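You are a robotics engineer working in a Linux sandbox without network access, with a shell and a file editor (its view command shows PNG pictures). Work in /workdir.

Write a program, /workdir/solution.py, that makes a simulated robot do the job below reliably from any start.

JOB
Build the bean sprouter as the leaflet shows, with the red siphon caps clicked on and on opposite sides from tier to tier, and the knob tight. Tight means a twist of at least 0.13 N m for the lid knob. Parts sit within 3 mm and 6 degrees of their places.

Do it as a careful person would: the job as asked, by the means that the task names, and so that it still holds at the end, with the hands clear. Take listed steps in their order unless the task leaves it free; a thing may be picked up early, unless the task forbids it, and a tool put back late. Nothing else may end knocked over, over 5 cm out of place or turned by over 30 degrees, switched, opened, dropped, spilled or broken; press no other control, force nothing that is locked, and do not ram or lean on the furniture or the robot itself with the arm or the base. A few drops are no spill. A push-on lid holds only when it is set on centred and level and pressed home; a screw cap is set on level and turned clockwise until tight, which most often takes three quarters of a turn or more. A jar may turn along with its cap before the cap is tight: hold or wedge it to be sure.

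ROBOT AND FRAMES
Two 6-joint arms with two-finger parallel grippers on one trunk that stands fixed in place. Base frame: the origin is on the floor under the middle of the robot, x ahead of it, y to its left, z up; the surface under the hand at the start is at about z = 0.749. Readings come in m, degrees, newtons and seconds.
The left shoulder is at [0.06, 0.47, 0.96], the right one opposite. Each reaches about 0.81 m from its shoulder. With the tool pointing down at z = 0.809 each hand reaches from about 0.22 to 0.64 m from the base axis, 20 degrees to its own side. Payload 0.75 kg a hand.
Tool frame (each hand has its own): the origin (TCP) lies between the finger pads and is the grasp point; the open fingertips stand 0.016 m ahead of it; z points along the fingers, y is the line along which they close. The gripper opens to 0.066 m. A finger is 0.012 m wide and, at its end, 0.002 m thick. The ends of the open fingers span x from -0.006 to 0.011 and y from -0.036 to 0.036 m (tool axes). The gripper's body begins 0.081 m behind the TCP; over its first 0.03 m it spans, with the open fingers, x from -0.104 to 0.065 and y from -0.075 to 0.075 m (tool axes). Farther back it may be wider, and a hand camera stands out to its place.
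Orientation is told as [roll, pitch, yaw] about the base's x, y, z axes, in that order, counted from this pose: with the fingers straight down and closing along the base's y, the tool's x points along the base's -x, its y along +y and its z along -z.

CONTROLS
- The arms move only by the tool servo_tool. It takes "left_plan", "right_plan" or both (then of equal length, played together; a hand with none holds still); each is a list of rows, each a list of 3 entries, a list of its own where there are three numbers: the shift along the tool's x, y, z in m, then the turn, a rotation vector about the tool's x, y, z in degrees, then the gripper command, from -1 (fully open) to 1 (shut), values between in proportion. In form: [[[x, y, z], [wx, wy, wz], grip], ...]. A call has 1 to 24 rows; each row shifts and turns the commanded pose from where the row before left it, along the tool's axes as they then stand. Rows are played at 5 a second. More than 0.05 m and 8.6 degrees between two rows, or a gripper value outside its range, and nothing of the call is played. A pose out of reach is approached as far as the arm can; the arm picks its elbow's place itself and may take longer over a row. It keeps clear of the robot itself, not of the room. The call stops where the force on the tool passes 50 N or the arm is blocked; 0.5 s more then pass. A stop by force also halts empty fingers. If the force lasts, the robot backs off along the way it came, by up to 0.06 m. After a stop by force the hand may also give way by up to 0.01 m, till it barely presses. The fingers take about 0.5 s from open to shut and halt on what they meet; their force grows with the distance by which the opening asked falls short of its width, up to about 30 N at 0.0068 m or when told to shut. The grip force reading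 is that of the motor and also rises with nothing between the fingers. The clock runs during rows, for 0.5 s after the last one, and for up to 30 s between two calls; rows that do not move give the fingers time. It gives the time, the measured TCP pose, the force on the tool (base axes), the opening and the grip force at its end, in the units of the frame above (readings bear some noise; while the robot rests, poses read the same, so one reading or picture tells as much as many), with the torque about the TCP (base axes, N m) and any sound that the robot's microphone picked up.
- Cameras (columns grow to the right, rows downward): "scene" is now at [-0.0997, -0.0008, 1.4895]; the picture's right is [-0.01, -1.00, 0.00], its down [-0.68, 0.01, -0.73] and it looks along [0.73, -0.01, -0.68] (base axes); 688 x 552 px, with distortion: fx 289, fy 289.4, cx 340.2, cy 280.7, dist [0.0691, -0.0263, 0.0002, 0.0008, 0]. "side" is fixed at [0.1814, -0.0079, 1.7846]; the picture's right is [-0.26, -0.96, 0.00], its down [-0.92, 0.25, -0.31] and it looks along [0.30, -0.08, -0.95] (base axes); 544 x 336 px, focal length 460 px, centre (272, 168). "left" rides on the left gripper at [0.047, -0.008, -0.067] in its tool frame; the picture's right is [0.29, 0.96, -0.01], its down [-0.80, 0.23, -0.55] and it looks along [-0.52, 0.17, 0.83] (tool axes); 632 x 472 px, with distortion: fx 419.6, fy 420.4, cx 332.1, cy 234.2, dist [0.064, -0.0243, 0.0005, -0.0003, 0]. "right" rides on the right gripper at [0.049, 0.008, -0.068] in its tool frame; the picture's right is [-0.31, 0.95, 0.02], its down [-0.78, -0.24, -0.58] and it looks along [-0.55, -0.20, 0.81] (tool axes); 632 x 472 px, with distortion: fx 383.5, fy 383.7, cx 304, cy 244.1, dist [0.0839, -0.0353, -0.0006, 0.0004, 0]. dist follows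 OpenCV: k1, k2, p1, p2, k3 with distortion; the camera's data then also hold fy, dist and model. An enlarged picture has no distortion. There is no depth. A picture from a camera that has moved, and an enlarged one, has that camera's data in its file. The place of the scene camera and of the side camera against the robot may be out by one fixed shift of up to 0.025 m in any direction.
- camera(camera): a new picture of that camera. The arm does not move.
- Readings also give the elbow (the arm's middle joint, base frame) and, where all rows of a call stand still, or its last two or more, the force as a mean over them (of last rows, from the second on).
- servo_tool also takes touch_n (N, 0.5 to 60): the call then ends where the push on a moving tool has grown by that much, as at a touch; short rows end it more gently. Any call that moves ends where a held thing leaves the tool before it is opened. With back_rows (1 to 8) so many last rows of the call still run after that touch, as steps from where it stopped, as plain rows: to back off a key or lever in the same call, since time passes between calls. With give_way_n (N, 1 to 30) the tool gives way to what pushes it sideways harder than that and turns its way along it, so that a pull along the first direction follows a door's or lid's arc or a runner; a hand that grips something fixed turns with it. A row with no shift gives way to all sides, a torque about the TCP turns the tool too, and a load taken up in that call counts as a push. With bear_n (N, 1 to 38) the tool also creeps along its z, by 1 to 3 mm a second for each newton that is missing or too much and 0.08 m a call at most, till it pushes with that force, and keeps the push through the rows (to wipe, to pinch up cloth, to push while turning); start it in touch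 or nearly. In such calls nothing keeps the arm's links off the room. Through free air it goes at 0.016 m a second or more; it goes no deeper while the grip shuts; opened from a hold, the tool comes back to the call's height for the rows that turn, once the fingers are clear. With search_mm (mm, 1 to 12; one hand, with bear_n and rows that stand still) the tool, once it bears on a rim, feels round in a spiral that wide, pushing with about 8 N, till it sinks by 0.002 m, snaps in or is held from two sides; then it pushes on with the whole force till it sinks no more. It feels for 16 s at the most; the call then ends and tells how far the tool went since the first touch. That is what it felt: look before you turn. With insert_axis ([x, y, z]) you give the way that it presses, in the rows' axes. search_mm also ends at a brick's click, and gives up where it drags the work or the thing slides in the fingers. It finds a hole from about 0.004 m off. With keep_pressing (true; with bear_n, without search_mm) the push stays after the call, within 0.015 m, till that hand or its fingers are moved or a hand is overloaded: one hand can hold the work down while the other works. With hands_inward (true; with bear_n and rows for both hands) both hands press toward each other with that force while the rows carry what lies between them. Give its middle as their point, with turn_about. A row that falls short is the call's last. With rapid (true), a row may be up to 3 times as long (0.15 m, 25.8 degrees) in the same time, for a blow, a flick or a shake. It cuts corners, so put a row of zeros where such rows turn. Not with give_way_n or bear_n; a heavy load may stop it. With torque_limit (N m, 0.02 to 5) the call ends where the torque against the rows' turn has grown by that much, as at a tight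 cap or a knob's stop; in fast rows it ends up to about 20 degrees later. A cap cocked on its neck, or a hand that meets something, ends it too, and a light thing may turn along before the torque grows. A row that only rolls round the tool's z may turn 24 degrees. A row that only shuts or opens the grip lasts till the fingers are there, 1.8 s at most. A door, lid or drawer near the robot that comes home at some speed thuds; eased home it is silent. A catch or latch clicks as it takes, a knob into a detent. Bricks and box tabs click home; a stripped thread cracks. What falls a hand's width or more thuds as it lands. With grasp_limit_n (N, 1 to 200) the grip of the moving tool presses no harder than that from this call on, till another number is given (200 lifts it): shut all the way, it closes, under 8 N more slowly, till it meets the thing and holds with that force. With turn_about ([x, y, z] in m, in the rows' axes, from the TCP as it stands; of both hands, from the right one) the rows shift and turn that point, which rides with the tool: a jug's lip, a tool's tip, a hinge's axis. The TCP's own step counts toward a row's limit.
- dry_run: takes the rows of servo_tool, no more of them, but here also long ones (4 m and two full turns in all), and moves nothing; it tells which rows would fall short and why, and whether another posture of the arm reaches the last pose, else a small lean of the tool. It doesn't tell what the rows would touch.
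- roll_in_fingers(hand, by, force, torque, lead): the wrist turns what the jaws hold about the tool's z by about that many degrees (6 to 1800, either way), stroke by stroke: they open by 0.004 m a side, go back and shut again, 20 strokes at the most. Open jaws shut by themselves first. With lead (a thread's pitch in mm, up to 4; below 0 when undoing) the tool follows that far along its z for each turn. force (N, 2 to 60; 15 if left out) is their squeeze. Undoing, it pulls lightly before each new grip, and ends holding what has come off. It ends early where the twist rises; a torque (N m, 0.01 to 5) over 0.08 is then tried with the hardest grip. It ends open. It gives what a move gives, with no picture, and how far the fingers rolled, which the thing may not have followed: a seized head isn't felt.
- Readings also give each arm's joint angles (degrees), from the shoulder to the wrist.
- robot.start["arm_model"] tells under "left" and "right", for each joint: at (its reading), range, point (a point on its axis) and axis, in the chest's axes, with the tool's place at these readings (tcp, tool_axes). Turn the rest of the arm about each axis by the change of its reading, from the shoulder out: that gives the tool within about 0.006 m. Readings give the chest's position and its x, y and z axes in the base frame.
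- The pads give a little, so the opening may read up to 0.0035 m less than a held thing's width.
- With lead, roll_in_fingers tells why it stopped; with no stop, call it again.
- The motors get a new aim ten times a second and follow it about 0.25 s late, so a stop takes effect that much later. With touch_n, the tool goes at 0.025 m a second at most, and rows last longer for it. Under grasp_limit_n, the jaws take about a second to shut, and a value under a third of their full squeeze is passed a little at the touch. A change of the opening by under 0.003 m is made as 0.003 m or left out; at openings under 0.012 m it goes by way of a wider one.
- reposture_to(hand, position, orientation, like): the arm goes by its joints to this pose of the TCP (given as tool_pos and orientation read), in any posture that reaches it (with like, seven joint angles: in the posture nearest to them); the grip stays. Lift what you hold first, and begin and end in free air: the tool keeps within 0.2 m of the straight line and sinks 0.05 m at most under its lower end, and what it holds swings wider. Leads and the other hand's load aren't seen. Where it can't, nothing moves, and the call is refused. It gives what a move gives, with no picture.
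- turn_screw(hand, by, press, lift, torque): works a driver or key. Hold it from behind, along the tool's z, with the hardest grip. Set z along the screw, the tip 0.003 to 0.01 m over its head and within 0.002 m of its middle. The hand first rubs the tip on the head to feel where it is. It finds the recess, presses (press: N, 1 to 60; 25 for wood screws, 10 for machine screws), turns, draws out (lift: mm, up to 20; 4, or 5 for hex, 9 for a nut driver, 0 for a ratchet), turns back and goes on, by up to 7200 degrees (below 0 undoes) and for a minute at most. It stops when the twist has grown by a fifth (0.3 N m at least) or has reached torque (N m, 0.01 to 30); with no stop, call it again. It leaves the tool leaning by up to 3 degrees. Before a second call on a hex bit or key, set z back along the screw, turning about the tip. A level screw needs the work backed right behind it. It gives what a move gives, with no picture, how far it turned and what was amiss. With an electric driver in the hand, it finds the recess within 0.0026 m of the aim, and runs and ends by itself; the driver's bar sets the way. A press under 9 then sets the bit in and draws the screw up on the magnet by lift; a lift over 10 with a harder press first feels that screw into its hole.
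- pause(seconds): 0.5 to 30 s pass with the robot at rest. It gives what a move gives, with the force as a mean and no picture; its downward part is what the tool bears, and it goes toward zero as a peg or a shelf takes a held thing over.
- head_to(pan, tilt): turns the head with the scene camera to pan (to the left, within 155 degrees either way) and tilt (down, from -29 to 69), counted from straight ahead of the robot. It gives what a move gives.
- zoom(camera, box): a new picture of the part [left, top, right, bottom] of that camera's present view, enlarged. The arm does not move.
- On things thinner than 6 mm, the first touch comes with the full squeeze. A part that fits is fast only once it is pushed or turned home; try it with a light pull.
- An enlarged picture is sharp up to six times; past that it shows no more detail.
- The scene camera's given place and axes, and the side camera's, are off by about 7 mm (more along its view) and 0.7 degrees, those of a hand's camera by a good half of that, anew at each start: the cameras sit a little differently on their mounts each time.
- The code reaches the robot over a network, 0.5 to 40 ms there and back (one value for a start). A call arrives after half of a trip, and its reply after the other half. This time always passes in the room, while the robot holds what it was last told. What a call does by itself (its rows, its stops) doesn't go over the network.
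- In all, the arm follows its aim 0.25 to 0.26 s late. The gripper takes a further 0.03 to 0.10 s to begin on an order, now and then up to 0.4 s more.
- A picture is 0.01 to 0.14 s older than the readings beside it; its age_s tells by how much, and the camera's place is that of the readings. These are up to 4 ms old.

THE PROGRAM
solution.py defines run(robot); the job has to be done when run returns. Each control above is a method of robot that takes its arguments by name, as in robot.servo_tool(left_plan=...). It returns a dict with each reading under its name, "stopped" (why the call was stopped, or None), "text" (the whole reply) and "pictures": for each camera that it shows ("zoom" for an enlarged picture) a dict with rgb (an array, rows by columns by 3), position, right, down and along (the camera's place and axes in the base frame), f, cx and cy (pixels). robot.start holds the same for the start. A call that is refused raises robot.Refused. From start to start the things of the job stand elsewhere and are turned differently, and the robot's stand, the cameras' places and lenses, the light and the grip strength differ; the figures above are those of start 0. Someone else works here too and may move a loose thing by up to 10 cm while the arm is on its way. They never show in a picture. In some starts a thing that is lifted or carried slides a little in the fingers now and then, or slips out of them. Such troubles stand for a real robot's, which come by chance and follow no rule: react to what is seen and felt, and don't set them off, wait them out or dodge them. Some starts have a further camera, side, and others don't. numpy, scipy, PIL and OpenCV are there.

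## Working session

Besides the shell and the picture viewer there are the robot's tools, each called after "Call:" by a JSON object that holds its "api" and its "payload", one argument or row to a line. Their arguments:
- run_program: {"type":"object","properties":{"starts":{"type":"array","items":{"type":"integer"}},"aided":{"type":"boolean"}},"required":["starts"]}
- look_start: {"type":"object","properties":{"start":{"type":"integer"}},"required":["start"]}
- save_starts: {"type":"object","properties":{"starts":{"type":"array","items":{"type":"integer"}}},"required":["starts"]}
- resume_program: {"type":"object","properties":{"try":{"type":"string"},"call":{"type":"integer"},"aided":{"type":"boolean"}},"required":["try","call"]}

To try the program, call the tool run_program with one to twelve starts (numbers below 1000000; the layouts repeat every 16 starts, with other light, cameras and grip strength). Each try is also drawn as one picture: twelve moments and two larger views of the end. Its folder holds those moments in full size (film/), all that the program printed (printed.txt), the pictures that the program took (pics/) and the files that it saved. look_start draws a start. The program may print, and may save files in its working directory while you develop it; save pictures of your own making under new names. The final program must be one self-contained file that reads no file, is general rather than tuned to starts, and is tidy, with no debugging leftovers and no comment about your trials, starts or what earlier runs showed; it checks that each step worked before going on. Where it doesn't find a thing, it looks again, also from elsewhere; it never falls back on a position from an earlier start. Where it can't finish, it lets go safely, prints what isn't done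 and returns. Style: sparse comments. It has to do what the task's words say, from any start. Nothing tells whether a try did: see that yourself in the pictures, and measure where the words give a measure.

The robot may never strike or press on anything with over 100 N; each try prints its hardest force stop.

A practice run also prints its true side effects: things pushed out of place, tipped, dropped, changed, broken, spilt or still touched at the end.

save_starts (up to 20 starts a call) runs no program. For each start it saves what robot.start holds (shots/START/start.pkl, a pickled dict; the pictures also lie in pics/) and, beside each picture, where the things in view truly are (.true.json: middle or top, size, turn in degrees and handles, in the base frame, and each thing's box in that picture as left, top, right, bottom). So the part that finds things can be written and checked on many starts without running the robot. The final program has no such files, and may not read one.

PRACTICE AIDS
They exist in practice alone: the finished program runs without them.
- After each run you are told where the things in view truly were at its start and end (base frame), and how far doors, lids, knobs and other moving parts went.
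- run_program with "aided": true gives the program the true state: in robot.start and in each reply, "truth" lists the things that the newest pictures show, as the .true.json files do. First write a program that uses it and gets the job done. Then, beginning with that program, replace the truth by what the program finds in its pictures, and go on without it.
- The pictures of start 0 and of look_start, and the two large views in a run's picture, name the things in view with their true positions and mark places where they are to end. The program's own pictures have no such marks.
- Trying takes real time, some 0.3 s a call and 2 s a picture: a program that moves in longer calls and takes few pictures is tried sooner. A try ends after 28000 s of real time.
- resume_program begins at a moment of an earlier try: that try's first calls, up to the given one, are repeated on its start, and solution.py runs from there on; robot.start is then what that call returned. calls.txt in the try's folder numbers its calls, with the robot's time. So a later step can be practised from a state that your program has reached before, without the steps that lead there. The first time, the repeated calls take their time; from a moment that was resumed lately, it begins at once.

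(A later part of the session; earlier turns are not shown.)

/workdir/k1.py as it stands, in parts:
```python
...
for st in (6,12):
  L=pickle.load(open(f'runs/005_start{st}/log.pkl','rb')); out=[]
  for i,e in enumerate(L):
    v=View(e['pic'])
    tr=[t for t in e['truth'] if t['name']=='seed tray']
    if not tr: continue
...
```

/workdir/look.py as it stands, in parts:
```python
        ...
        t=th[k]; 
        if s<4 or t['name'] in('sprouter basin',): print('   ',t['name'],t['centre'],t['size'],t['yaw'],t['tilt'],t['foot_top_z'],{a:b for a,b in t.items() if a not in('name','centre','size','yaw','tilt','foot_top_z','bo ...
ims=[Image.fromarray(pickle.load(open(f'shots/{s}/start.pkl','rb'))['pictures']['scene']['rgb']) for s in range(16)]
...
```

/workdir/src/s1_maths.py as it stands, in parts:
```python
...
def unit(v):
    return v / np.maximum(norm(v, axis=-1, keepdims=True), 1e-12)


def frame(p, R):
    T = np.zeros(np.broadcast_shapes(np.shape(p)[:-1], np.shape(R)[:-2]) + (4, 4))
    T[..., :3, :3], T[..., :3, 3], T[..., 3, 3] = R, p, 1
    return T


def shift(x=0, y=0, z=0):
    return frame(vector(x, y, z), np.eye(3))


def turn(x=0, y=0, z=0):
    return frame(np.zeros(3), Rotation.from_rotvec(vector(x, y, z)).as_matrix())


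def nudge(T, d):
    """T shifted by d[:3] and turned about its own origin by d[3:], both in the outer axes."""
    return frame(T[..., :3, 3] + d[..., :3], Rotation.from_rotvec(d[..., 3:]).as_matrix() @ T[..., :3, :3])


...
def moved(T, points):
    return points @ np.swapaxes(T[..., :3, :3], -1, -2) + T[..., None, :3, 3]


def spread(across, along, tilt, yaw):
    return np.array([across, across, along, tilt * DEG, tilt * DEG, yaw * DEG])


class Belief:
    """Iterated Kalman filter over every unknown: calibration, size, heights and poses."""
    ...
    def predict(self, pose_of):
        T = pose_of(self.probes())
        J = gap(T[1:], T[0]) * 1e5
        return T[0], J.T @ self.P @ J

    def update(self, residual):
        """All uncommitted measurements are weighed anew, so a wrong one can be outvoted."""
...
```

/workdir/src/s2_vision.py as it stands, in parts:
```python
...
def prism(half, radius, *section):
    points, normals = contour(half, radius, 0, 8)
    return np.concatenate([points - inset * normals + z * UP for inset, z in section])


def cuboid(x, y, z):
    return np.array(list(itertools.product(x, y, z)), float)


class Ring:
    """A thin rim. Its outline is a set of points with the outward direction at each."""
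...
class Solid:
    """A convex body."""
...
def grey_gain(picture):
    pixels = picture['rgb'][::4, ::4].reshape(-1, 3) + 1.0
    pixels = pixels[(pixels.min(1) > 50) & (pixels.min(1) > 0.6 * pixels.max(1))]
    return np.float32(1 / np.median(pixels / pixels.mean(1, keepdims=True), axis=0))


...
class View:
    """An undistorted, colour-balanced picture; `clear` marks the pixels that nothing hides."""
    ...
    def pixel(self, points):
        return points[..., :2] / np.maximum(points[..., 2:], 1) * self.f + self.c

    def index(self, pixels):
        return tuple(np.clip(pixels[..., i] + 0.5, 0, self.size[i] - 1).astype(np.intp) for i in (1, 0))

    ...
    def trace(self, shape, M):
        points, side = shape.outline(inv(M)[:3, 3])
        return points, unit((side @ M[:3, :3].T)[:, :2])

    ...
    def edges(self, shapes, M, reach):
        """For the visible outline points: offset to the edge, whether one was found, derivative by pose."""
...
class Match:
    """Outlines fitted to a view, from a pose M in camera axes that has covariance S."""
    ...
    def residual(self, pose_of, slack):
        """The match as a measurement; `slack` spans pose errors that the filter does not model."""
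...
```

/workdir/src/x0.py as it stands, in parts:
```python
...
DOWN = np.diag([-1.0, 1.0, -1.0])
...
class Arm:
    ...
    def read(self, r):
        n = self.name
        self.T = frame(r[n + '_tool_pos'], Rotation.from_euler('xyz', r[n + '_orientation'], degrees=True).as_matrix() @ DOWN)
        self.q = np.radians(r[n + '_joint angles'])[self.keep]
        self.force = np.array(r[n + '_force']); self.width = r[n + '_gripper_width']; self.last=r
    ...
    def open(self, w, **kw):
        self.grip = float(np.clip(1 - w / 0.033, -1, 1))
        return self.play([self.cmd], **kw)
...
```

```bash
cd /workdir && tail -12 runs/003_start0/printed.txt | cut -c1-200; cat > lib.py <<'E'
import pickle, glob, sys, time
for _f in sorted(glob.glob('/workdir/src/s[0-9]_*.py')): exec(compile(open(_f).read(),_f,'exec'))
np.set_printoptions(precision=2,suppress=True,linewidth=200)
def readT(r,h): return frame(1000*np.array(r[h+'_tool_pos']),Rotation.from_euler('xyz',r[h+'_orientation'],degrees=True).as_matrix())@DOWN
def draw(view,items,k=1.5,gamma=.75):
    im=np.uint8(np.clip((np.clip(view.rgb,0,255)/255)**gamma*255,0,255))
    im[view.clear==0]=im[view.clear==0]*.8+np.array([25,25,0])
    im=cv2.resize(im,None,fx=k,fy=k,interpolation=cv2.INTER_CUBIC)
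    for it in items:
        shapes,M=it[:2]; col=it[2] if len(it)>2 else (255,0,255)
        for s in shapes:
            for p in view.pixel(moved(M,view.trace(s,M)[0])):
                if abs(p).max()<5000: cv2.circle(im,tuple((((p+.5)*k-.5)*16).astype(int).tolist()),18,col,-1,cv2.LINE_AA,4)
    return im
def show(ims,cols=3,name='pics/m.png'):
    h=max(i.shape[0] for i in ims); w=max(i.shape[1] for i in ims)
    M=np.zeros((h*((len(ims)+cols-1)//cols),w*cols,3),np.uint8)
    for k,i in enumerate(ims): M[k//cols*h:k//cols*h+i.shape[0],k%cols*w:k%cols*w+i.shape[1]]=i
    cv2.imwrite('/workdir/'+name,M[...,::-1])
E
cat > f1.py <<'E'
exec(open('lib.py').read())
V=[]
for st in range(16):
    s=pickle.load(open(f'shots/{st}/start.pkl','rb'))
    for h in('left','right'):
        p=s['pictures'][h]; v=View(p,grey_gain(p)); X=inv(readT(s,h))@v.stated
        V.append([v,inv(X),s[h+'_gripper_width']*1000,np.zeros(6)])
def fingers(p,w):
    a0,a1,b0,b1,t,c0,c1=p
    P=np.array([[a0,0,16],[a1,0,16],[a0,2,16],[a1,2,16],[b0,0,-30],[b1,0,-30],[c0,t,-30],[c1,t,-30]])
    return [Solid('black',(P+[0,w/2,0])*[1,k,1]) for k in(1,-1)]
p=np.array([-6,6,-12,20,18,-12,20.])
if __name__=='__main__':
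    show([draw(v,[(fingers(p,w),M)],1) for v,M,w,d in V[:6]])
    print(np.array([inv(M)[:3,3] for v,M,w,d in V]).T)
E
python3 f1.py
```

```text
right hand would fall short: row 1 (row 1: the arm is stretched; short by 0.128 m and 0.0 degrees; no clear posture reaches the last pose from here) ['stopped', 'text', 'right hand would fall short', 
taken ['stopped', 'text', 'taken', 'truth', 'pictures']
grip-0.5 43.8 [0.3619, -0.3593, 0.9085] [-0.3, 0.7, 0.1] [-0.5, 0.0, -2.3] [0.01, -0.14, -0.02] [20.1, 1.0, 0.0, 119.1, 0.0, 60.7, 20.0] 0.0499 None []
0.0
grip0 44.5 [0.3619, -0.3593, 0.9085] [-0.3, 0.7, 0.1] [-0.9, -0.4, -0.5] [-0.03, -0.15, -0.03] [20.1, 1.0, 0.0, 119.1, 0.0, 60.7, 20.0] 0.0329 None []
0.1
grip0.5 45.4 [0.3619, -0.3593, 0.9085] [-0.3, 0.7, 0.1] [-1.7, -0.3, -2.1] [0.02, -0.13, -0.01] [20.1, 1.0, 0.0, 119.1, 0.0, 60.7, 20.0] 0.0161 None []
0.0
grip0.8 46.4 [0.3619, -0.3593, 0.9085] [-0.3, 0.7, 0.1] [-2.3, 0.1, -0.8] [0.04, -0.11, -0.02] [20.1, 1.0, 0.0, 119.1, 0.0, 60.7, 20.0] 0.0059 None []
0.0
grip1 47.3 [0.362, -0.3593, 0.9085] [-0.3, 0.7, 0.1] [-1.3, 0.8, -1.1] [0.03, -0.12, -0.02] [20.1, 1.0, 0.0, 119.1, 0.0, 60.7, 20.0] 0.0 None []
22.9
[[ 46.16  49.49  50.58  50.42  48.42  53.52  54.52  49.05  48.9   44.    47.87  49.25  49.89  46.8   54.87  52.94  48.35  48.52  53.09  49.42  50.4   53.65  48.81  49.56  53.48  50.38  48.83  47.16
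   54.46  54.22  48.55  48.12]
 [ -9.43   6.84 -15.06  16.65 -11.62   7.76 -13.54  12.96 -19.13  16.74 -16.21  17.4  -19.16   4.28 -12.3   13.49 -18.67  15.23 -12.11  17.48 -19.88  11.67 -17.44   6.92 -13.35   5.62  -9.88  11.66
  -20.84   9.04 -16.04   7.36]
 [-67.82 -69.2  -69.24 -70.56 -71.04 -70.23 -70.5  -71.03 -69.35 -68.51 -71.57 -73.87 -67.83 -69.03 -70.12 -70.46 -66.91 -69.97 -70.52 -71.09 -68.97 -67.57 -72.65 -73.26 -69.3  -71.92 -71.57 -71.56
  -71.94 -68.78 -71.62 -69.48]]
```

View /workdir/pics/m.png

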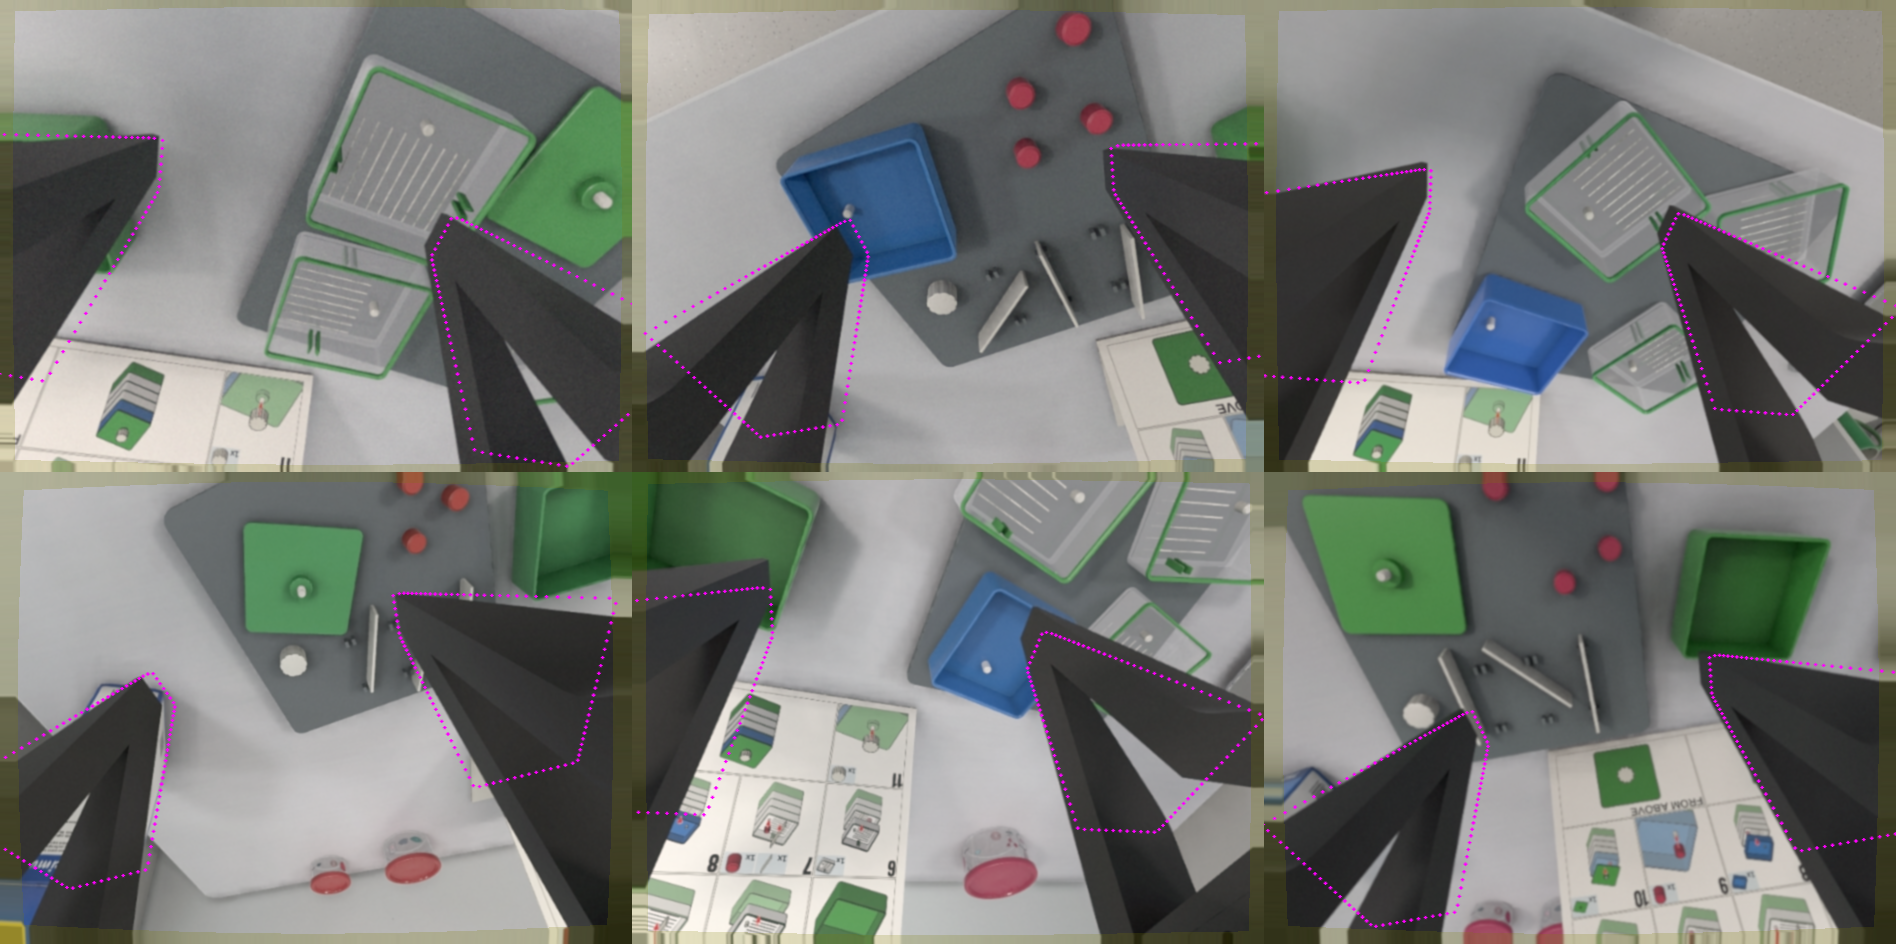

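```bash
cd /workdir && cat >> lib.py <<'E'
def edge_pixels(v,shape,M,reach=3):
    P,n=v.trace(shape,M); C=moved(M,P); u=v.pixel(C); ok=(v.clear[v.index(u)]>0)&(C[:,2]>15)
    o,f,J,_=v.edges([shape],M,reach)
    return (u[ok]+o[:,None]*n[ok])[f]
def hull_dist(v,shape,M,q):
    u=v.pixel(moved(M,shape.points)); h=u[cv2.convexHull(np.float32(u),returnPoints=False)[:,0]]
    e=np.roll(h,-1,0)-h; n=unit(e[:,::-1]*[1,-1]); n*=np.sign(np.sum(n*(h-h.mean(0)),1))[:,None]
    return (q@n.T-np.sum(n*h,1)).max(1)
def gn(f,z,its=4,c=1.):
    for _ in range(its):
        r=f(z); J=np.stack([(f(z+1e-3*e)-r)*1e3 for e in np.eye(len(z))],1); w=1/(1+(r/c)**2)**2
        H=J.T*w@J+np.eye(len(z)); z=z-np.linalg.solve(H,J.T*w@r+z)
    return z,f(z),np.sqrt(np.diag(inv(H)))
E
cat > f2.py <<'E'
__name__='x'; exec(open('f1.py').read())
import json
G=[[(v,w)] for v,M,w,d in V]; X=[inv(M) for v,M,w,d in V]
for n,w in zip((66,68,70,72),(49.9,32.9,16.1,5.9)):
    pass
s=pickle.load(open('shots/0/start.pkl','rb')); pr=s['pictures']['right']
print(open('runs/003_start0/calls.txt').read().split('\n')[62:78])
for n,w in zip((66,68,70),(49.9,32.9,16.1)):
    G[1].append((View(dict(pr,rgb=cv2.imread(f'runs/003_start0/pics/0{n}_right.png')[...,::-1]),grey_gain(pr)),w))
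sig=spread(2.5,2.5,.25,.25); D=np.zeros((32,6)); ps=np.array([2,2,4,4,4,4,4.]); p0=p.copy()
def cov(X):
    J=gap(inv(nudge(X,1e-5*np.diag(sig))),inv(X))*1e5; return J.T@J
for i in range(32):
    v,w=G[i][0]; m=Match(v,fingers(p,w),inv(X[i]),cov(X[i])); D[i]=gap(inv(m.pose),X[i])
for it,reach in enumerate((12,10,8,6,5,4,3,3,3)):
    Hs=np.diag(1/ps**2); gs=(p-p0)/ps**2; back=[]; rs=[]
    for i in range(32):
        E=[[edge_pixels(v,f,inv(nudge(X[i],D[i])),reach) for f in fingers(p,w)] for v,w in G[i]]
        def f(z): return np.concatenate([hull_dist(v,sh,inv(nudge(X[i],z[7:])),q) for (v,w),e in zip(G[i],E) for sh,q in zip(fingers(z[:7],w),e)])
        z=np.r_[p,D[i]]; r=f(z); J=np.stack([(f(z+1e-5*e)-r)*1e5 for e in np.eye(13)],1); wt=1/(1+(r/(reach/3))**2)**2/4
        H=J.T*wt@J; g=J.T*wt@r; H[7:,7:]+=np.diag(1/sig**2); g[7:]+=D[i]/sig**2
        K=H[:7,7:]@inv(H[7:,7:]); Hs+=H[:7,:7]-K@H[7:,:7]; gs+=g[:7]-K@g[7:]; back.append((H,g)); rs.append(np.median(abs(r)))
    dp=-np.linalg.solve(Hs,gs); p=p+dp
    for i,(H,g) in enumerate(back): D[i]-=np.linalg.solve(H[7:,7:],g[7:]+H[7:,:7]@dp)
    print(p,np.median(rs),np.max(rs))
print(np.sqrt(np.diag(inv(Hs)))); k=np.r_[1,1,1,57.3,57.3,57.3]
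print(D.mean(0)*k,D.std(0)*k); print(D[[12,13,24,25]]*k); print(np.array(rs))
show([draw(v,[(fingers(p,w),inv(nudge(X[i],D[i])))],1) for i in(0,1,4) for v,w in G[i]])
E
python3 f2.py
```

```text
['63 45.4 s servo_tool', '64 45.5 s camera', '65 46.4 s servo_tool', '66 46.4 s camera', '67 47.3 s servo_tool', '68 47.3 s camera', '']
[ -2.73   8.96  -9.74  20.    18.7  -11.65  20.72] 2.095236800035437 4.510356247867033
[ -2.36   9.04  -9.79  20.    19.47 -14.78  19.52] 1.363645857768642 3.2930320727391944
[ -2.09   8.93  -9.84  20.    19.94 -15.97  19.02] 0.7942476766077462 1.6497543223536297
[ -1.87   8.86  -9.95  20.    20.3  -16.36  18.78] 0.6431970804324649 1.2621181679658378
[ -1.68   8.79 -10.08  20.    20.55 -16.26  18.61] 0.5945833000086509 1.1278305714531598
[ -1.52   8.74 -10.2   20.    20.72 -16.59  18.5 ] 0.46024482898016394 1.0033594084118818
[ -1.43   8.7  -10.29  20.    20.86 -16.76  18.42] 0.36323818836835997 0.6843496097685744
[ -1.39   8.65 -10.35  20.    20.98 -16.64  18.33] 0.2985274998456626 0.679780002686158
[ -1.37   8.61 -10.38  20.    21.12 -16.7   18.24] 0.2776038557965528 0.6409876464236675
[0.43 0.42 0.42 4.   0.23 1.3  0.43]
[-0.29  1.13  2.04 -0.03  0.02  0.01] [2.71 2.06 3.09 0.08 0.09 0.19]
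[[-1.06  0.51  2.66 -0.08 -0.02  0.25]
 [-2.46 -0.5   3.98  0.15  0.23 -0.2 ]
 [-5.24  2.68  1.1  -0.08 -0.16  0.23]
 [-1.57  2.1   1.58  0.13  0.09 -0.22]]
[0.27 0.27 0.35 0.3  0.18 0.22 0.21 0.6  0.36 0.64 0.33 0.45 0.26 0.38 0.23 0.25 0.54 0.3  0.19 0.21 0.43 0.29 0.42 0.24 0.26 0.26 0.26 0.33 0.55 0.2  0.35 0.2 ]
```

View /workdir/pics/m.png

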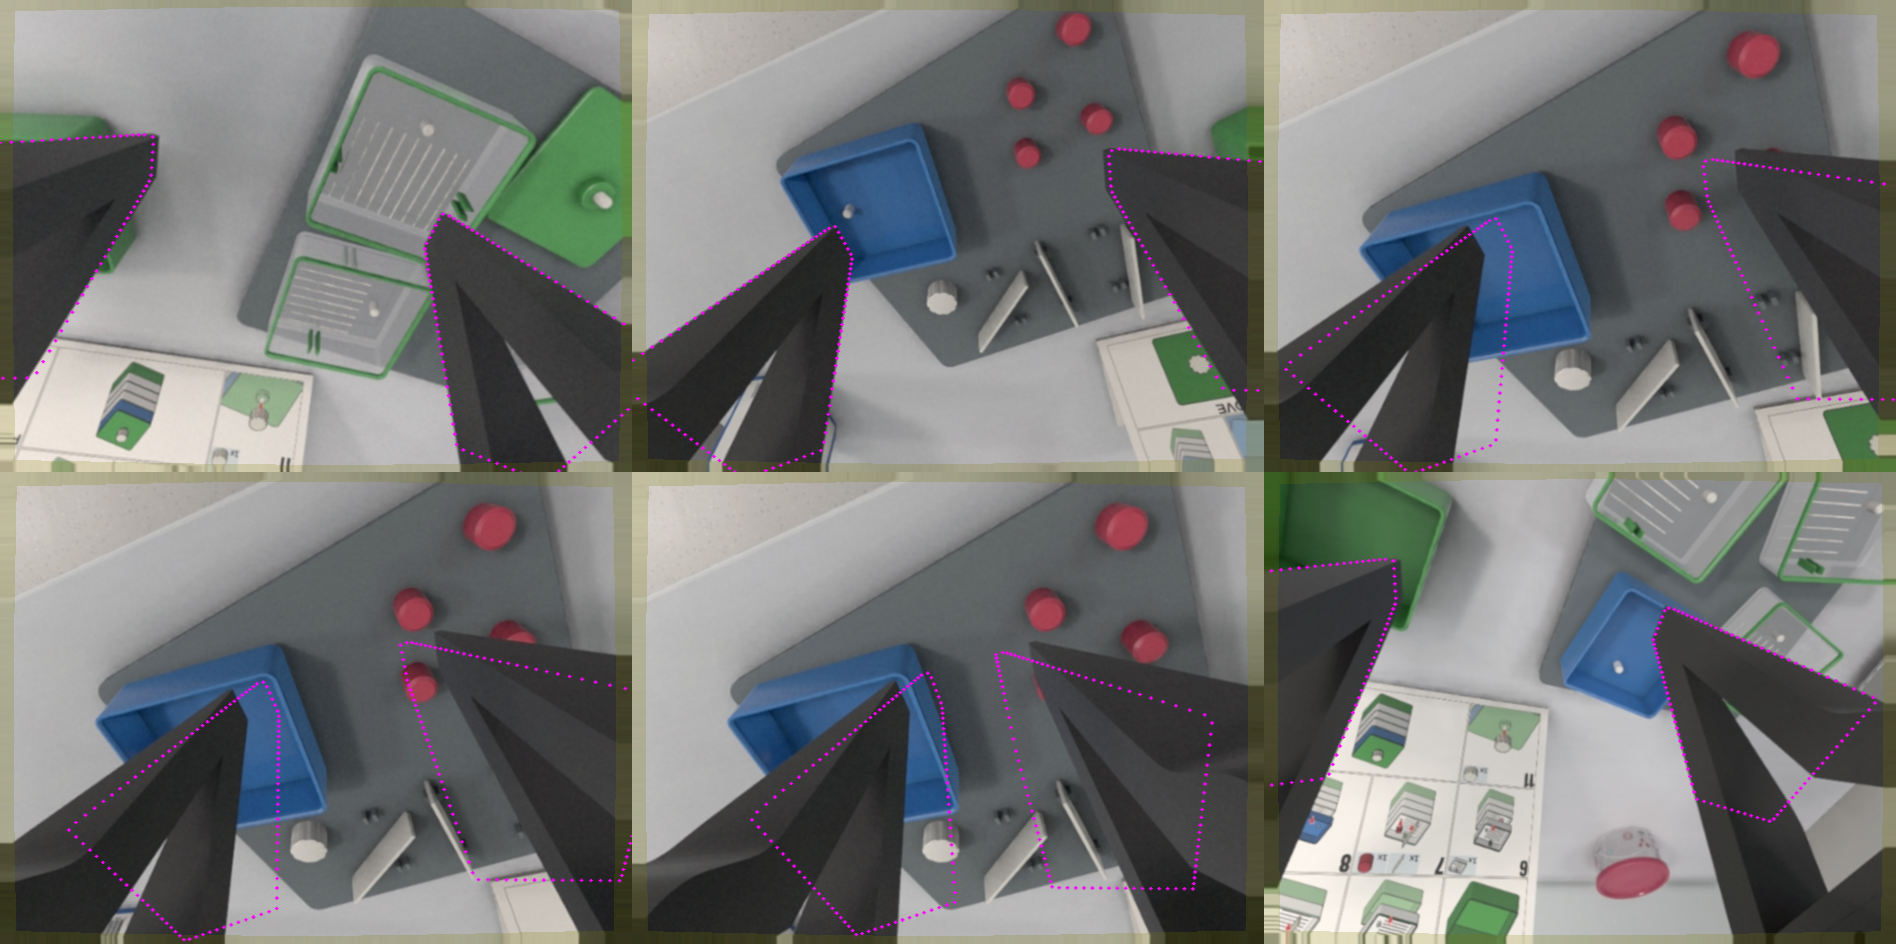

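```bash
cd /workdir && python3 - <<'E'
s=open('f2.py').read()
s=s.replace("zip((66,68,70),(49.9,32.9,16.1))","zip((68,70,72),(49.9,32.9,16.1))").replace("print(open('runs/003_start0/calls.txt').read().split('\\n')[62:78])","""
def fingers(p,w):
    a0,a1,b0,c1,t,z0,z1,y0,y1,t0=p
    P=np.array([[a0,y0,z0],[a1,y0,z1],[a0,y0+t0,z0],[a1,y0+t0,z1],[b0,y1,-30],[c1,y1,-30],[b0,t,-30],[c1,t,-30]])
    return [Solid('black',(P+[0,w/2,0])*[1,k,1]) for k in(1,-1)]
p=np.array([-1.4,8.6,-10.4,18.2,21,16,16,0,0,2]); N=10
""").replace("ps=np.array([2,2,4,4,4,4,4.])","ps=np.array([4,4,6,6,6,3,3,1,2,1.])").replace("z[7:]","z[N:]").replace("z[:7]","z[:N]").replace("np.eye(13)","np.eye(N+6)").replace("7:","N:").replace(":7",":N").replace("(12,10,8,6,5,4,3,3,3)","(12,12,12,10,8,6,5,4,4,4,3,3,3)")
open('f2.py','w').write(s)
E
python3 f2.py
```

```text
[ -0.88   8.97 -12.33  17.4   22.7   14.76  14.59  -0.2    1.51   1.76] 0.2542320474647113 0.6940467226079363
[ -0.9    9.03 -14.04  16.8   23.69  14.06  13.85  -0.26   2.68   1.63] 0.3109668715649576 0.8844125622277659
[ -0.91   9.01 -15.35  16.8   23.59  13.94  13.8   -0.28   3.48   1.69] 0.28816931570652815 0.9510130451004528
[ -1.04   8.89 -16.3   17.    23.19  14.26  14.22  -0.19   3.99   1.75] 0.20055225040076952 0.6754076310123196
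[ -1.12   8.81 -16.75  17.22  22.78  14.52  14.54  -0.14   4.22   1.79] 0.176860834660431 0.6537786113573247
[ -1.14   8.77 -16.93  17.41  22.44  14.76  14.79  -0.12   4.3    1.84] 0.1581309281608867 0.43742562738665924
[ -1.14   8.76 -16.98  17.56  22.16  14.89  14.93  -0.11   4.31   1.87] 0.15055831908290163 0.39055302975560835
[ -1.13   8.76 -17.01  17.65  22.01  14.97  15.03  -0.11   4.32   1.9 ] 0.14736028489113107 0.2970711805234032
[ -1.13   8.76 -17.02  17.69  21.95  15.01  15.07  -0.11   4.32   1.9 ] 0.15191742074670245 0.287934674855876
[ -1.13   8.75 -17.05  17.72  21.9   15.04  15.11  -0.11   4.33   1.91] 0.15336660120124268 0.2854803172355673
[ -1.12   8.76 -17.03  17.73  21.88  15.04  15.1   -0.12   4.32   1.93] 0.14711241608008496 0.2748910411602914
[ -1.11   8.76 -17.02  17.74  21.86  15.03  15.09  -0.12   4.32   1.94] 0.1491026337137944 0.30176906954098826
[ -1.11   8.75 -17.02  17.74  21.84  15.03  15.09  -0.12   4.32   1.95] 0.1465142110799687 0.28892740484798196
[0.46 0.46 0.47 0.46 0.25 0.29 0.28 0.08 0.1  0.17]
[ 0.03  1.19  0.29 -0.02  0.    0.03] [3.09 1.84 3.75 0.14 0.08 0.2 ]
[[-1.08  0.32  1.96 -0.1  -0.01  0.23]
 [-2.14 -0.31  2.49  0.22  0.18 -0.2 ]
 [-5.13  2.38 -0.09 -0.1  -0.13  0.17]
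 [-1.07  2.62 -0.47  0.19  0.05 -0.13]]
[0.21 0.18 0.13 0.15 0.19 0.14 0.17 0.18 0.14 0.14 0.15 0.25 0.1  0.18 0.14 0.16 0.15 0.13 0.12 0.14 0.13 0.13 0.12 0.11 0.1  0.18 0.13 0.28 0.29 0.17 0.11 0.22]
```

View /workdir/pics/m.png

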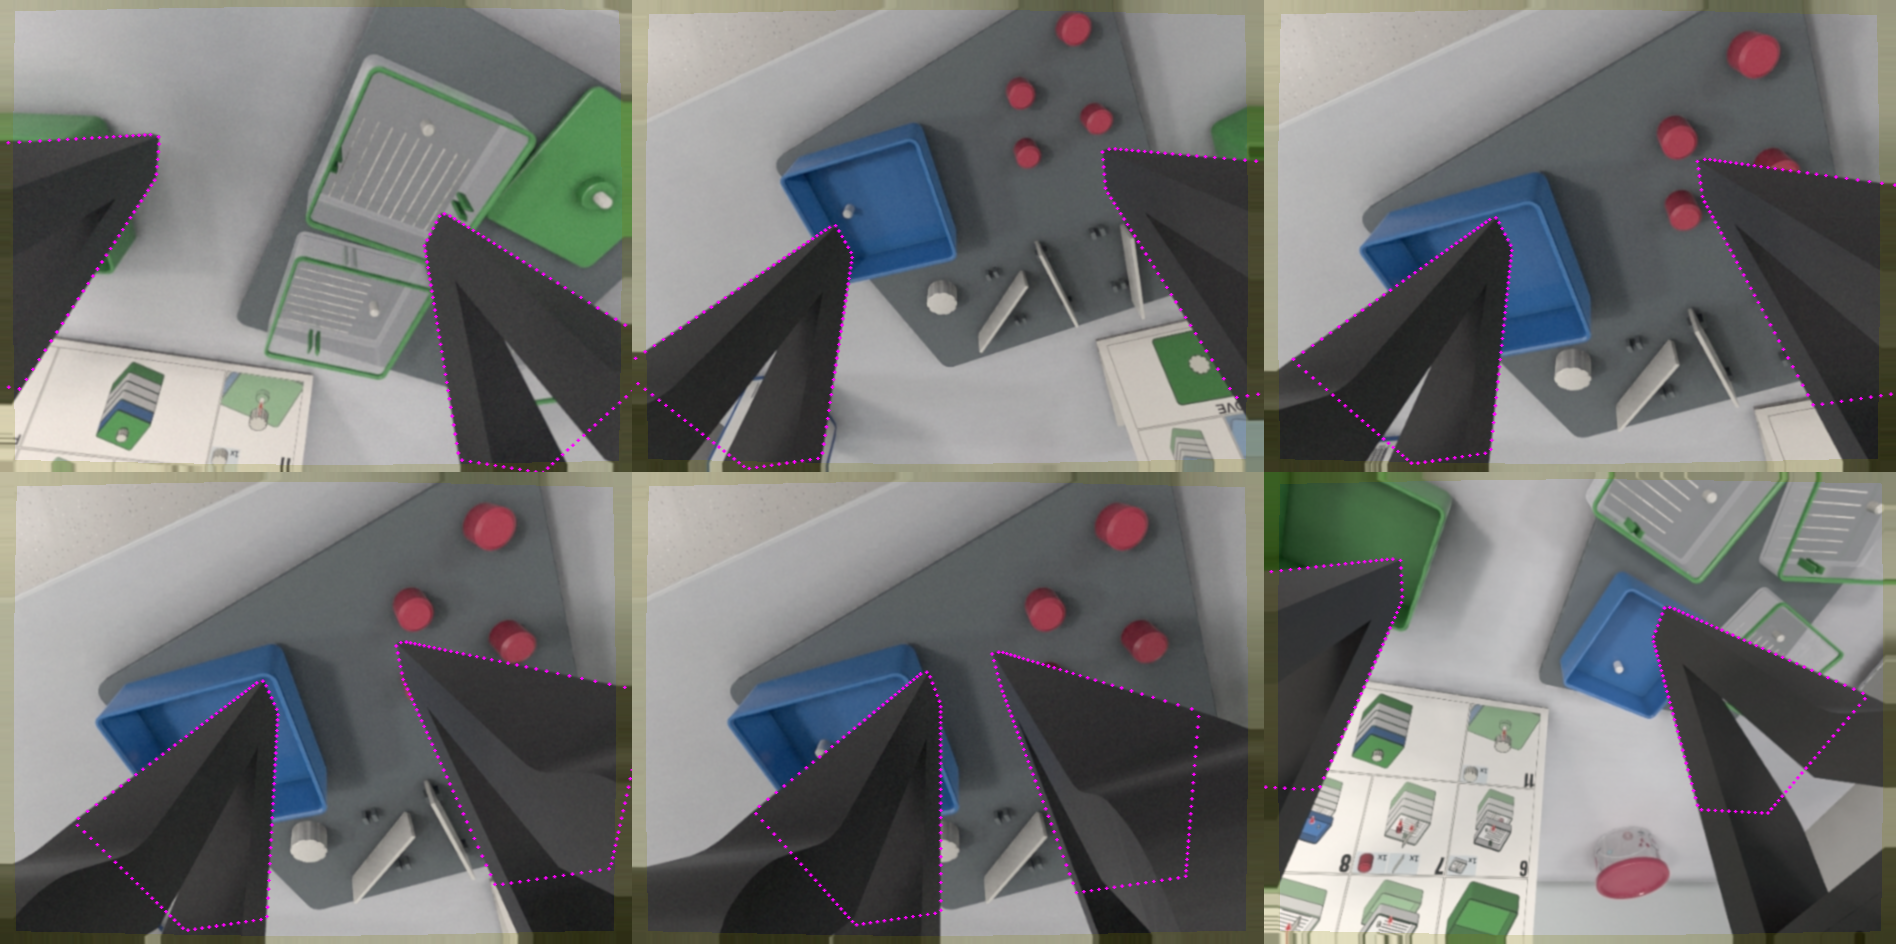

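```bash
cd /workdir
cat > src/s3_parts.py <<'E'


# ---------------------------------------------------------------- the parts, at nominal size

class Kind:
    """A sort of part. Its origin is the middle of its top (of the plate, for the lid)."""

    def __init__(self, name, count, period, body, shapes):
        self.name, self.count, self.period, self.body, self.shapes = name, count, period * DEG, body, shapes
        self.low, self.high = body.min(0), body.max(0)
        self.height = -self.low[2]


def plain(name, count, period, tint, body, *more):
    return Kind(name, count, period, body, [Solid(tint, body), *more])


BASIN = plain('basin', 1, 90, 'green', prism(55, 8, (0, 0), (0, -48)))
TANK = Kind('water tank', 1, 90, prism(55, 8, (0, 0), (0, -36), (5, -42)), [Solid('blue', prism(55, 8, (0, 0), (0, -36)))])
TRAY = Kind('seed tray', 3, 90, TANK.body, [Ring('green', 55, 8, (0, 0), (3, 0), (0, -3), (3, -3))])
STUD = prism(4, 4, (0, 10), (0, 21), (1, 22))
LID = Kind('lid', 1, 90, prism(55, 8, (0, 0), (0, -3), (5, -9)),
           [Solid('green', prism(55, 8, (0, 0), (0, -3))), Solid('white', STUD, 30)])
CAP = plain('siphon cap', 4, 1, 'red', prism(9, 9, (1, 0), (0, -1), (0, -20)))
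KNOB = plain('lid knob', 1, 1, 'white', prism(14.5, 14.5, (0, 0), (0, -20)))
DIVIDER = plain('divider', 3, 180, 'white', cuboid((-1.5, 1.5), (-51.5, 51.5), (-26, 0)))
KINDS = (TANK, BASIN, LID, TRAY, CAP, KNOB, DIVIDER)
TIER = 36
SPOUT = np.array([28.0, 0.0, -22.0])
SLOT = -11
E
cat > g3.py <<'E'
exec(open('lib.py').read())
NAMES={'sprouter basin':BASIN,'seed tray':TRAY,'seed divider':DIVIDER,'water tank':TANK,'sprouter lid':LID,'siphon cap':CAP,'lid knob':KNOB}
def rel(C,W,s):
    M=inv(C)@W; M[...,:3,3]/=np.asarray(s)[...,None]; return M
OBS=[]
for d in sorted(glob.glob('runs/009_*')):
    L=pickle.load(open(d+'/log.pkl','rb')); gain=grey_gain(L[0]['pic']); T={}
    for l in L:
        for t in l['truth']: T[(t['name'],tuple(t['centre']))]=t
    s=np.mean([t['size'][0]/.11 for t in T.values() if t['name'] in('seed tray',)]+[t['size'][1]/.103 for t in T.values() if t['name']=='seed divider'])
    B=Belief(); cam=B.add(spread(15,15,.7,.7)); sc=B.add([.003]); V=[View(l['pic'],gain) for l in L[1:]]; C0=V[0].stated
    th=[]
    for t in T.values():
        if t['name'] in NAMES:
            k=NAMES[t['name']]; th.append((k,shift(t['centre'][0]*1e3,t['centre'][1]*1e3,t['foot_top_z'][0]*1e3+k.height*s)@turn(z=t['yaw']*DEG),B.add(spread(.3,.3 if k is TRAY else .5,.02,.3))))
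    q=[]
    for kk in(TRAY,BASIN,CAP):
      for k,W,b in th:
        if k is kk:
          for v in V:
            f=lambda x,W=W,b=b:rel(nudge(C0,x[...,cam]),nudge(W,x[...,b]),s+x[...,sc.start])
            m=Match(v,k.shapes,*B.predict(f))
            if m.shown>.6:
                q.append(m.quality)
                if m.quality>.6: B.update(m.residual(f,np.zeros((6,1))))
    z={n:sorted({t['foot_top_z'][0] for t in T.values() if t['name']==n}) for n in NAMES}
    print(d[-2:],round(s,3),B.x[cam]*[1,1,1,57,57,57],np.min(q).round(2),[round(1e3*(a-z['sprouter basin'][0])) for n in NAMES for a in z[n]],[(t['name'][:4],t['size']) for t in T.values() if t['name'] in('lid knob','sprouter lid')])
    for k,W,b in th:
        for v in V:
            M=rel(nudge(C0,B.x[cam]),nudge(W,B.x[b]),s+B.x[sc.start])
            if v.edges(k.shapes,M,2)[3]>.99:
                u=v.pixel(M[:3,3]); a=np.maximum(u.astype(int)-130,0); import copy; c=copy.copy(v); sl=np.s_[a[1]:a[1]+260,a[0]:a[0]+260]
                c.rgb=v.rgb[sl].copy(); c.clear=v.clear[sl].copy(); c.tints={n:t[sl].copy() for n,t in v.tints.items()}; c.c=v.c-a; c.size=c.clear.shape[::-1]; c.distance_maps={}
                OBS.append((k.name,c,M)); break
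print({t['name']:(t['centre'],t['size']) for t in T.values() if t['name'] not in NAMES})
pickle.dump(OBS,open('g3.pkl','wb'))
E
time python3 g3.py
```

```text
17 0.934 [ 24.45   8.15 -21.18  -0.74  -0.18   0.14] 0.64 [0, 21, 19, 21, 19, 19, 19] [('spro', [0.103, 0.103, 0.029]), ('lid ', [0.028, 0.028, 0.019])]
18 1.009 [11.88  2.6   0.56  0.25 -0.04 -0.24] 0.59 [0, 21, 21, 21, 21, 21, 21] [('spro', [0.111, 0.111, 0.031]), ('lid ', [0.03, 0.03, 0.02])]
19 0.953 [ 5.88 -4.36  0.72  0.61  0.04  0.1 ] 0.7 [0, 21, 20, 21, 20, 20, 20] [('spro', [0.105, 0.105, 0.03]), ('lid ', [0.029, 0.029, 0.019])]
20 1.056 [ 1.01  8.98  2.53 -0.48  0.77 -0.32] 0.6 [0, 21, 22, 21, 22, 22, 22] [('spro', [0.116, 0.116, 0.033]), ('lid ', [0.032, 0.032, 0.021])]
21 1.061 [-7.77 15.97 -7.19 -0.24  0.15 -0.39] 0.57 [0, 21, 22, 21, 22, 22, 22] [('spro', [0.117, 0.117, 0.033]), ('lid ', [0.032, 0.032, 0.021])]
23 0.944 [ 5.92 11.24 -2.64 -0.25 -0.35 -0.31] 0.65 [0, 20, 20, 20, 20, 20, 20] [('spro', [0.104, 0.104, 0.029]), ('lid ', [0.028, 0.028, 0.019])]
24 1.033 [-18.55   2.51 -10.14  -0.14   0.17  -0.32] 0.57 [0, 22, 22, 22, 22, 22, 22] [('spro', [0.114, 0.114, 0.032]), ('lid ', [0.031, 0.031, 0.021])]
25 0.962 [ -2.57  -2.51 -14.9   -0.45   0.16  -0.34] 0.57 [0, 21, 20, 20, 21, 20, 20] [('spro', [0.106, 0.106, 0.03]), ('lid ', [0.029, 0.029, 0.019])]
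26 0.944 [ -8.41   1.22 -11.27  -0.42   0.27  -0.36] 0.55 [0, 20, 22, 20, 22, 22, 20, 20] [('spro', [0.104, 0.104, 0.029]), ('lid ', [0.028, 0.028, 0.019])]
27 1.005 [-2.85 -8.5  -0.84  0.15  0.44  0.49] 0.57 [0, 20, 22, 20, 22, 22, 22] [('spro', [0.111, 0.111, 0.031]), ('lid ', [0.03, 0.03, 0.02])]
29 0.953 [ 0.75 -9.7   4.58 -0.39  0.82 -0.11] 0.74 [0, 20, 20, 20, 20, 20, 20] [('spro', [0.105, 0.105, 0.03]), ('lid ', [0.029, 0.029, 0.019])]
31 0.93 [-11.19   3.93 -10.16  -0.59   0.14  -0.41] 0.68 [0, 22, 20, 22, 20, 20, 20] [('spro', [0.102, 0.102, 0.029]), ('lid ', [0.028, 0.028, 0.019])]Traceback (most recent call last):
  File "/workdir/g3.py", line 35, in <module>
    print({t['name']:(t['centre'],t['size']) for t in T.values() if t['name'] not in NAMES})
                                  ~^^^^^^^^
KeyError: 'size'

real	0m5.077s
user	0m7.924s
sys	0m0.508s
```

```bash
cd /workdir && sed -i "s/t\['size'\]) for t in T.values() if t\['name'\] not in NAMES/t.get('size')) for t in T.values() if t['name'] not in NAMES/" g3.py && python3 g3.py | tail -1 && cat > g4.py <<'E'
exec(open('lib.py').read())
O=pickle.load(open('g3.pkl','rb'))
def fit(name,make,p0,sig,reaches=(6,5,4,3,2)):
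    p=np.array(p0,float); obs=[(v,M) for n,v,M in O if n==name]; sig=np.array(sig,float)
    for reach in reaches:
        E=[edge_pixels(v,make(*p),M,reach) for v,M in obs]
        z,r,sd=gn(lambda z:np.concatenate([hull_dist(v,make(*(p0+z*sig)),M,q) for (v,M),q in zip(obs,E)]),(p-p0)/sig,2,reach/2.5); p=p0+z*sig
    print(name,len(obs),p,sd*sig,np.median(abs(r)).round(2)); return [draw(v,[([make(*p)],M)],4)[k:1040-k,k:1040-k] for v,M in obs[:2] for k in[330]]
ims=[]
ims+=fit('lid',lambda h,r,a,b:Solid('green',prism(h,r,(0,a),(0,b))),[55,8,0,-3],[2,2,2,2])
ims+=fit('lid',lambda r,a,b,c:Solid('white',prism(r,r,(0,a),(0,b-c),(c,b)),30),[4,10,22,1],[1,3,2,.5])
fit('water tank',lambda h,r,a,b:Solid('blue',prism(h,r,(0,a),(0,b))),[55,8,0,-36],[2,2,2,2])
fit('basin',lambda h,r,a,b,i:Solid('green',prism(h,r,(0,a),(i,b))),[55,8,0,-48,0],[2,2,.1,.1,2])
ims+=fit('water tank',lambda x,r,a,b:Solid('white',prism(r,r,(0,a),(0,b))+[x,0,0],30),[28,4,-22,-34],[2,1,2,2])
ims+=fit('seed tray',lambda x,r,a:Solid('white',prism(r,r,(0,a),(0,a-.3))+[x,0,0],30),[28,4,-22],[2,1,2])
ims+=fit('siphon cap',lambda r,c,r2:Solid('red',prism(r,r,(c,0),(0,-c),(r2,-20))),[9,1,0],[1,1,1])
ims+=fit('lid knob',lambda r,c,r2:Solid('white',prism(r,r,(c,0),(0,-c),(r2,-20))),[14.5,.5,0],[1,1,1])
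ims+=fit('divider',lambda t,l,a,b:Solid('white',cuboid((-t,t),(-l,l),(b,a))),[1.5,51.5,0,-26],[1,1,1,1])
show(ims,5)
E
python3 g4.py
```

```text
{'kitchen scale tare button': ([0.347, 0.591, 0.773], None), 'kitchen scale': ([0.432, 0.648, 0.763], [0.17, 0.22, 0.018])}
lid 12 [54.61  7.25  1.13 -1.62] [0.07 0.31 0.11 0.14] 0.38
lid 12 [ 3.92 12.23 22.22  1.  ] [0.07 0.17 0.51 0.48] 0.36
water tank 9 [ 55.     8.05   0.17 -35.4 ] [0.07 0.32 0.11 0.13] 0.38
basin 11 [ 54.75   4.91  -0.06 -47.94   2.85] [0.06 0.4  0.08 0.09 0.1 ] 0.34
water tank 9 [ 27.73   3.83 -22.98 -33.34] [0.09 0.08 0.21 0.29] 0.26
seed tray 31 [ 27.87   3.68 -22.89] [0.04 0.03 0.05] 0.13
siphon cap 48 [8.91 1.66 0.31] [0.02 0.05 0.03] 0.12
lid knob 12 [14.85  0.82  0.14] [0.08 0.12 0.1 ] 0.43
divider 34 [  1.52  50.85   0.42 -25.12] [0.03 0.07 0.07 0.07] 0.35
```

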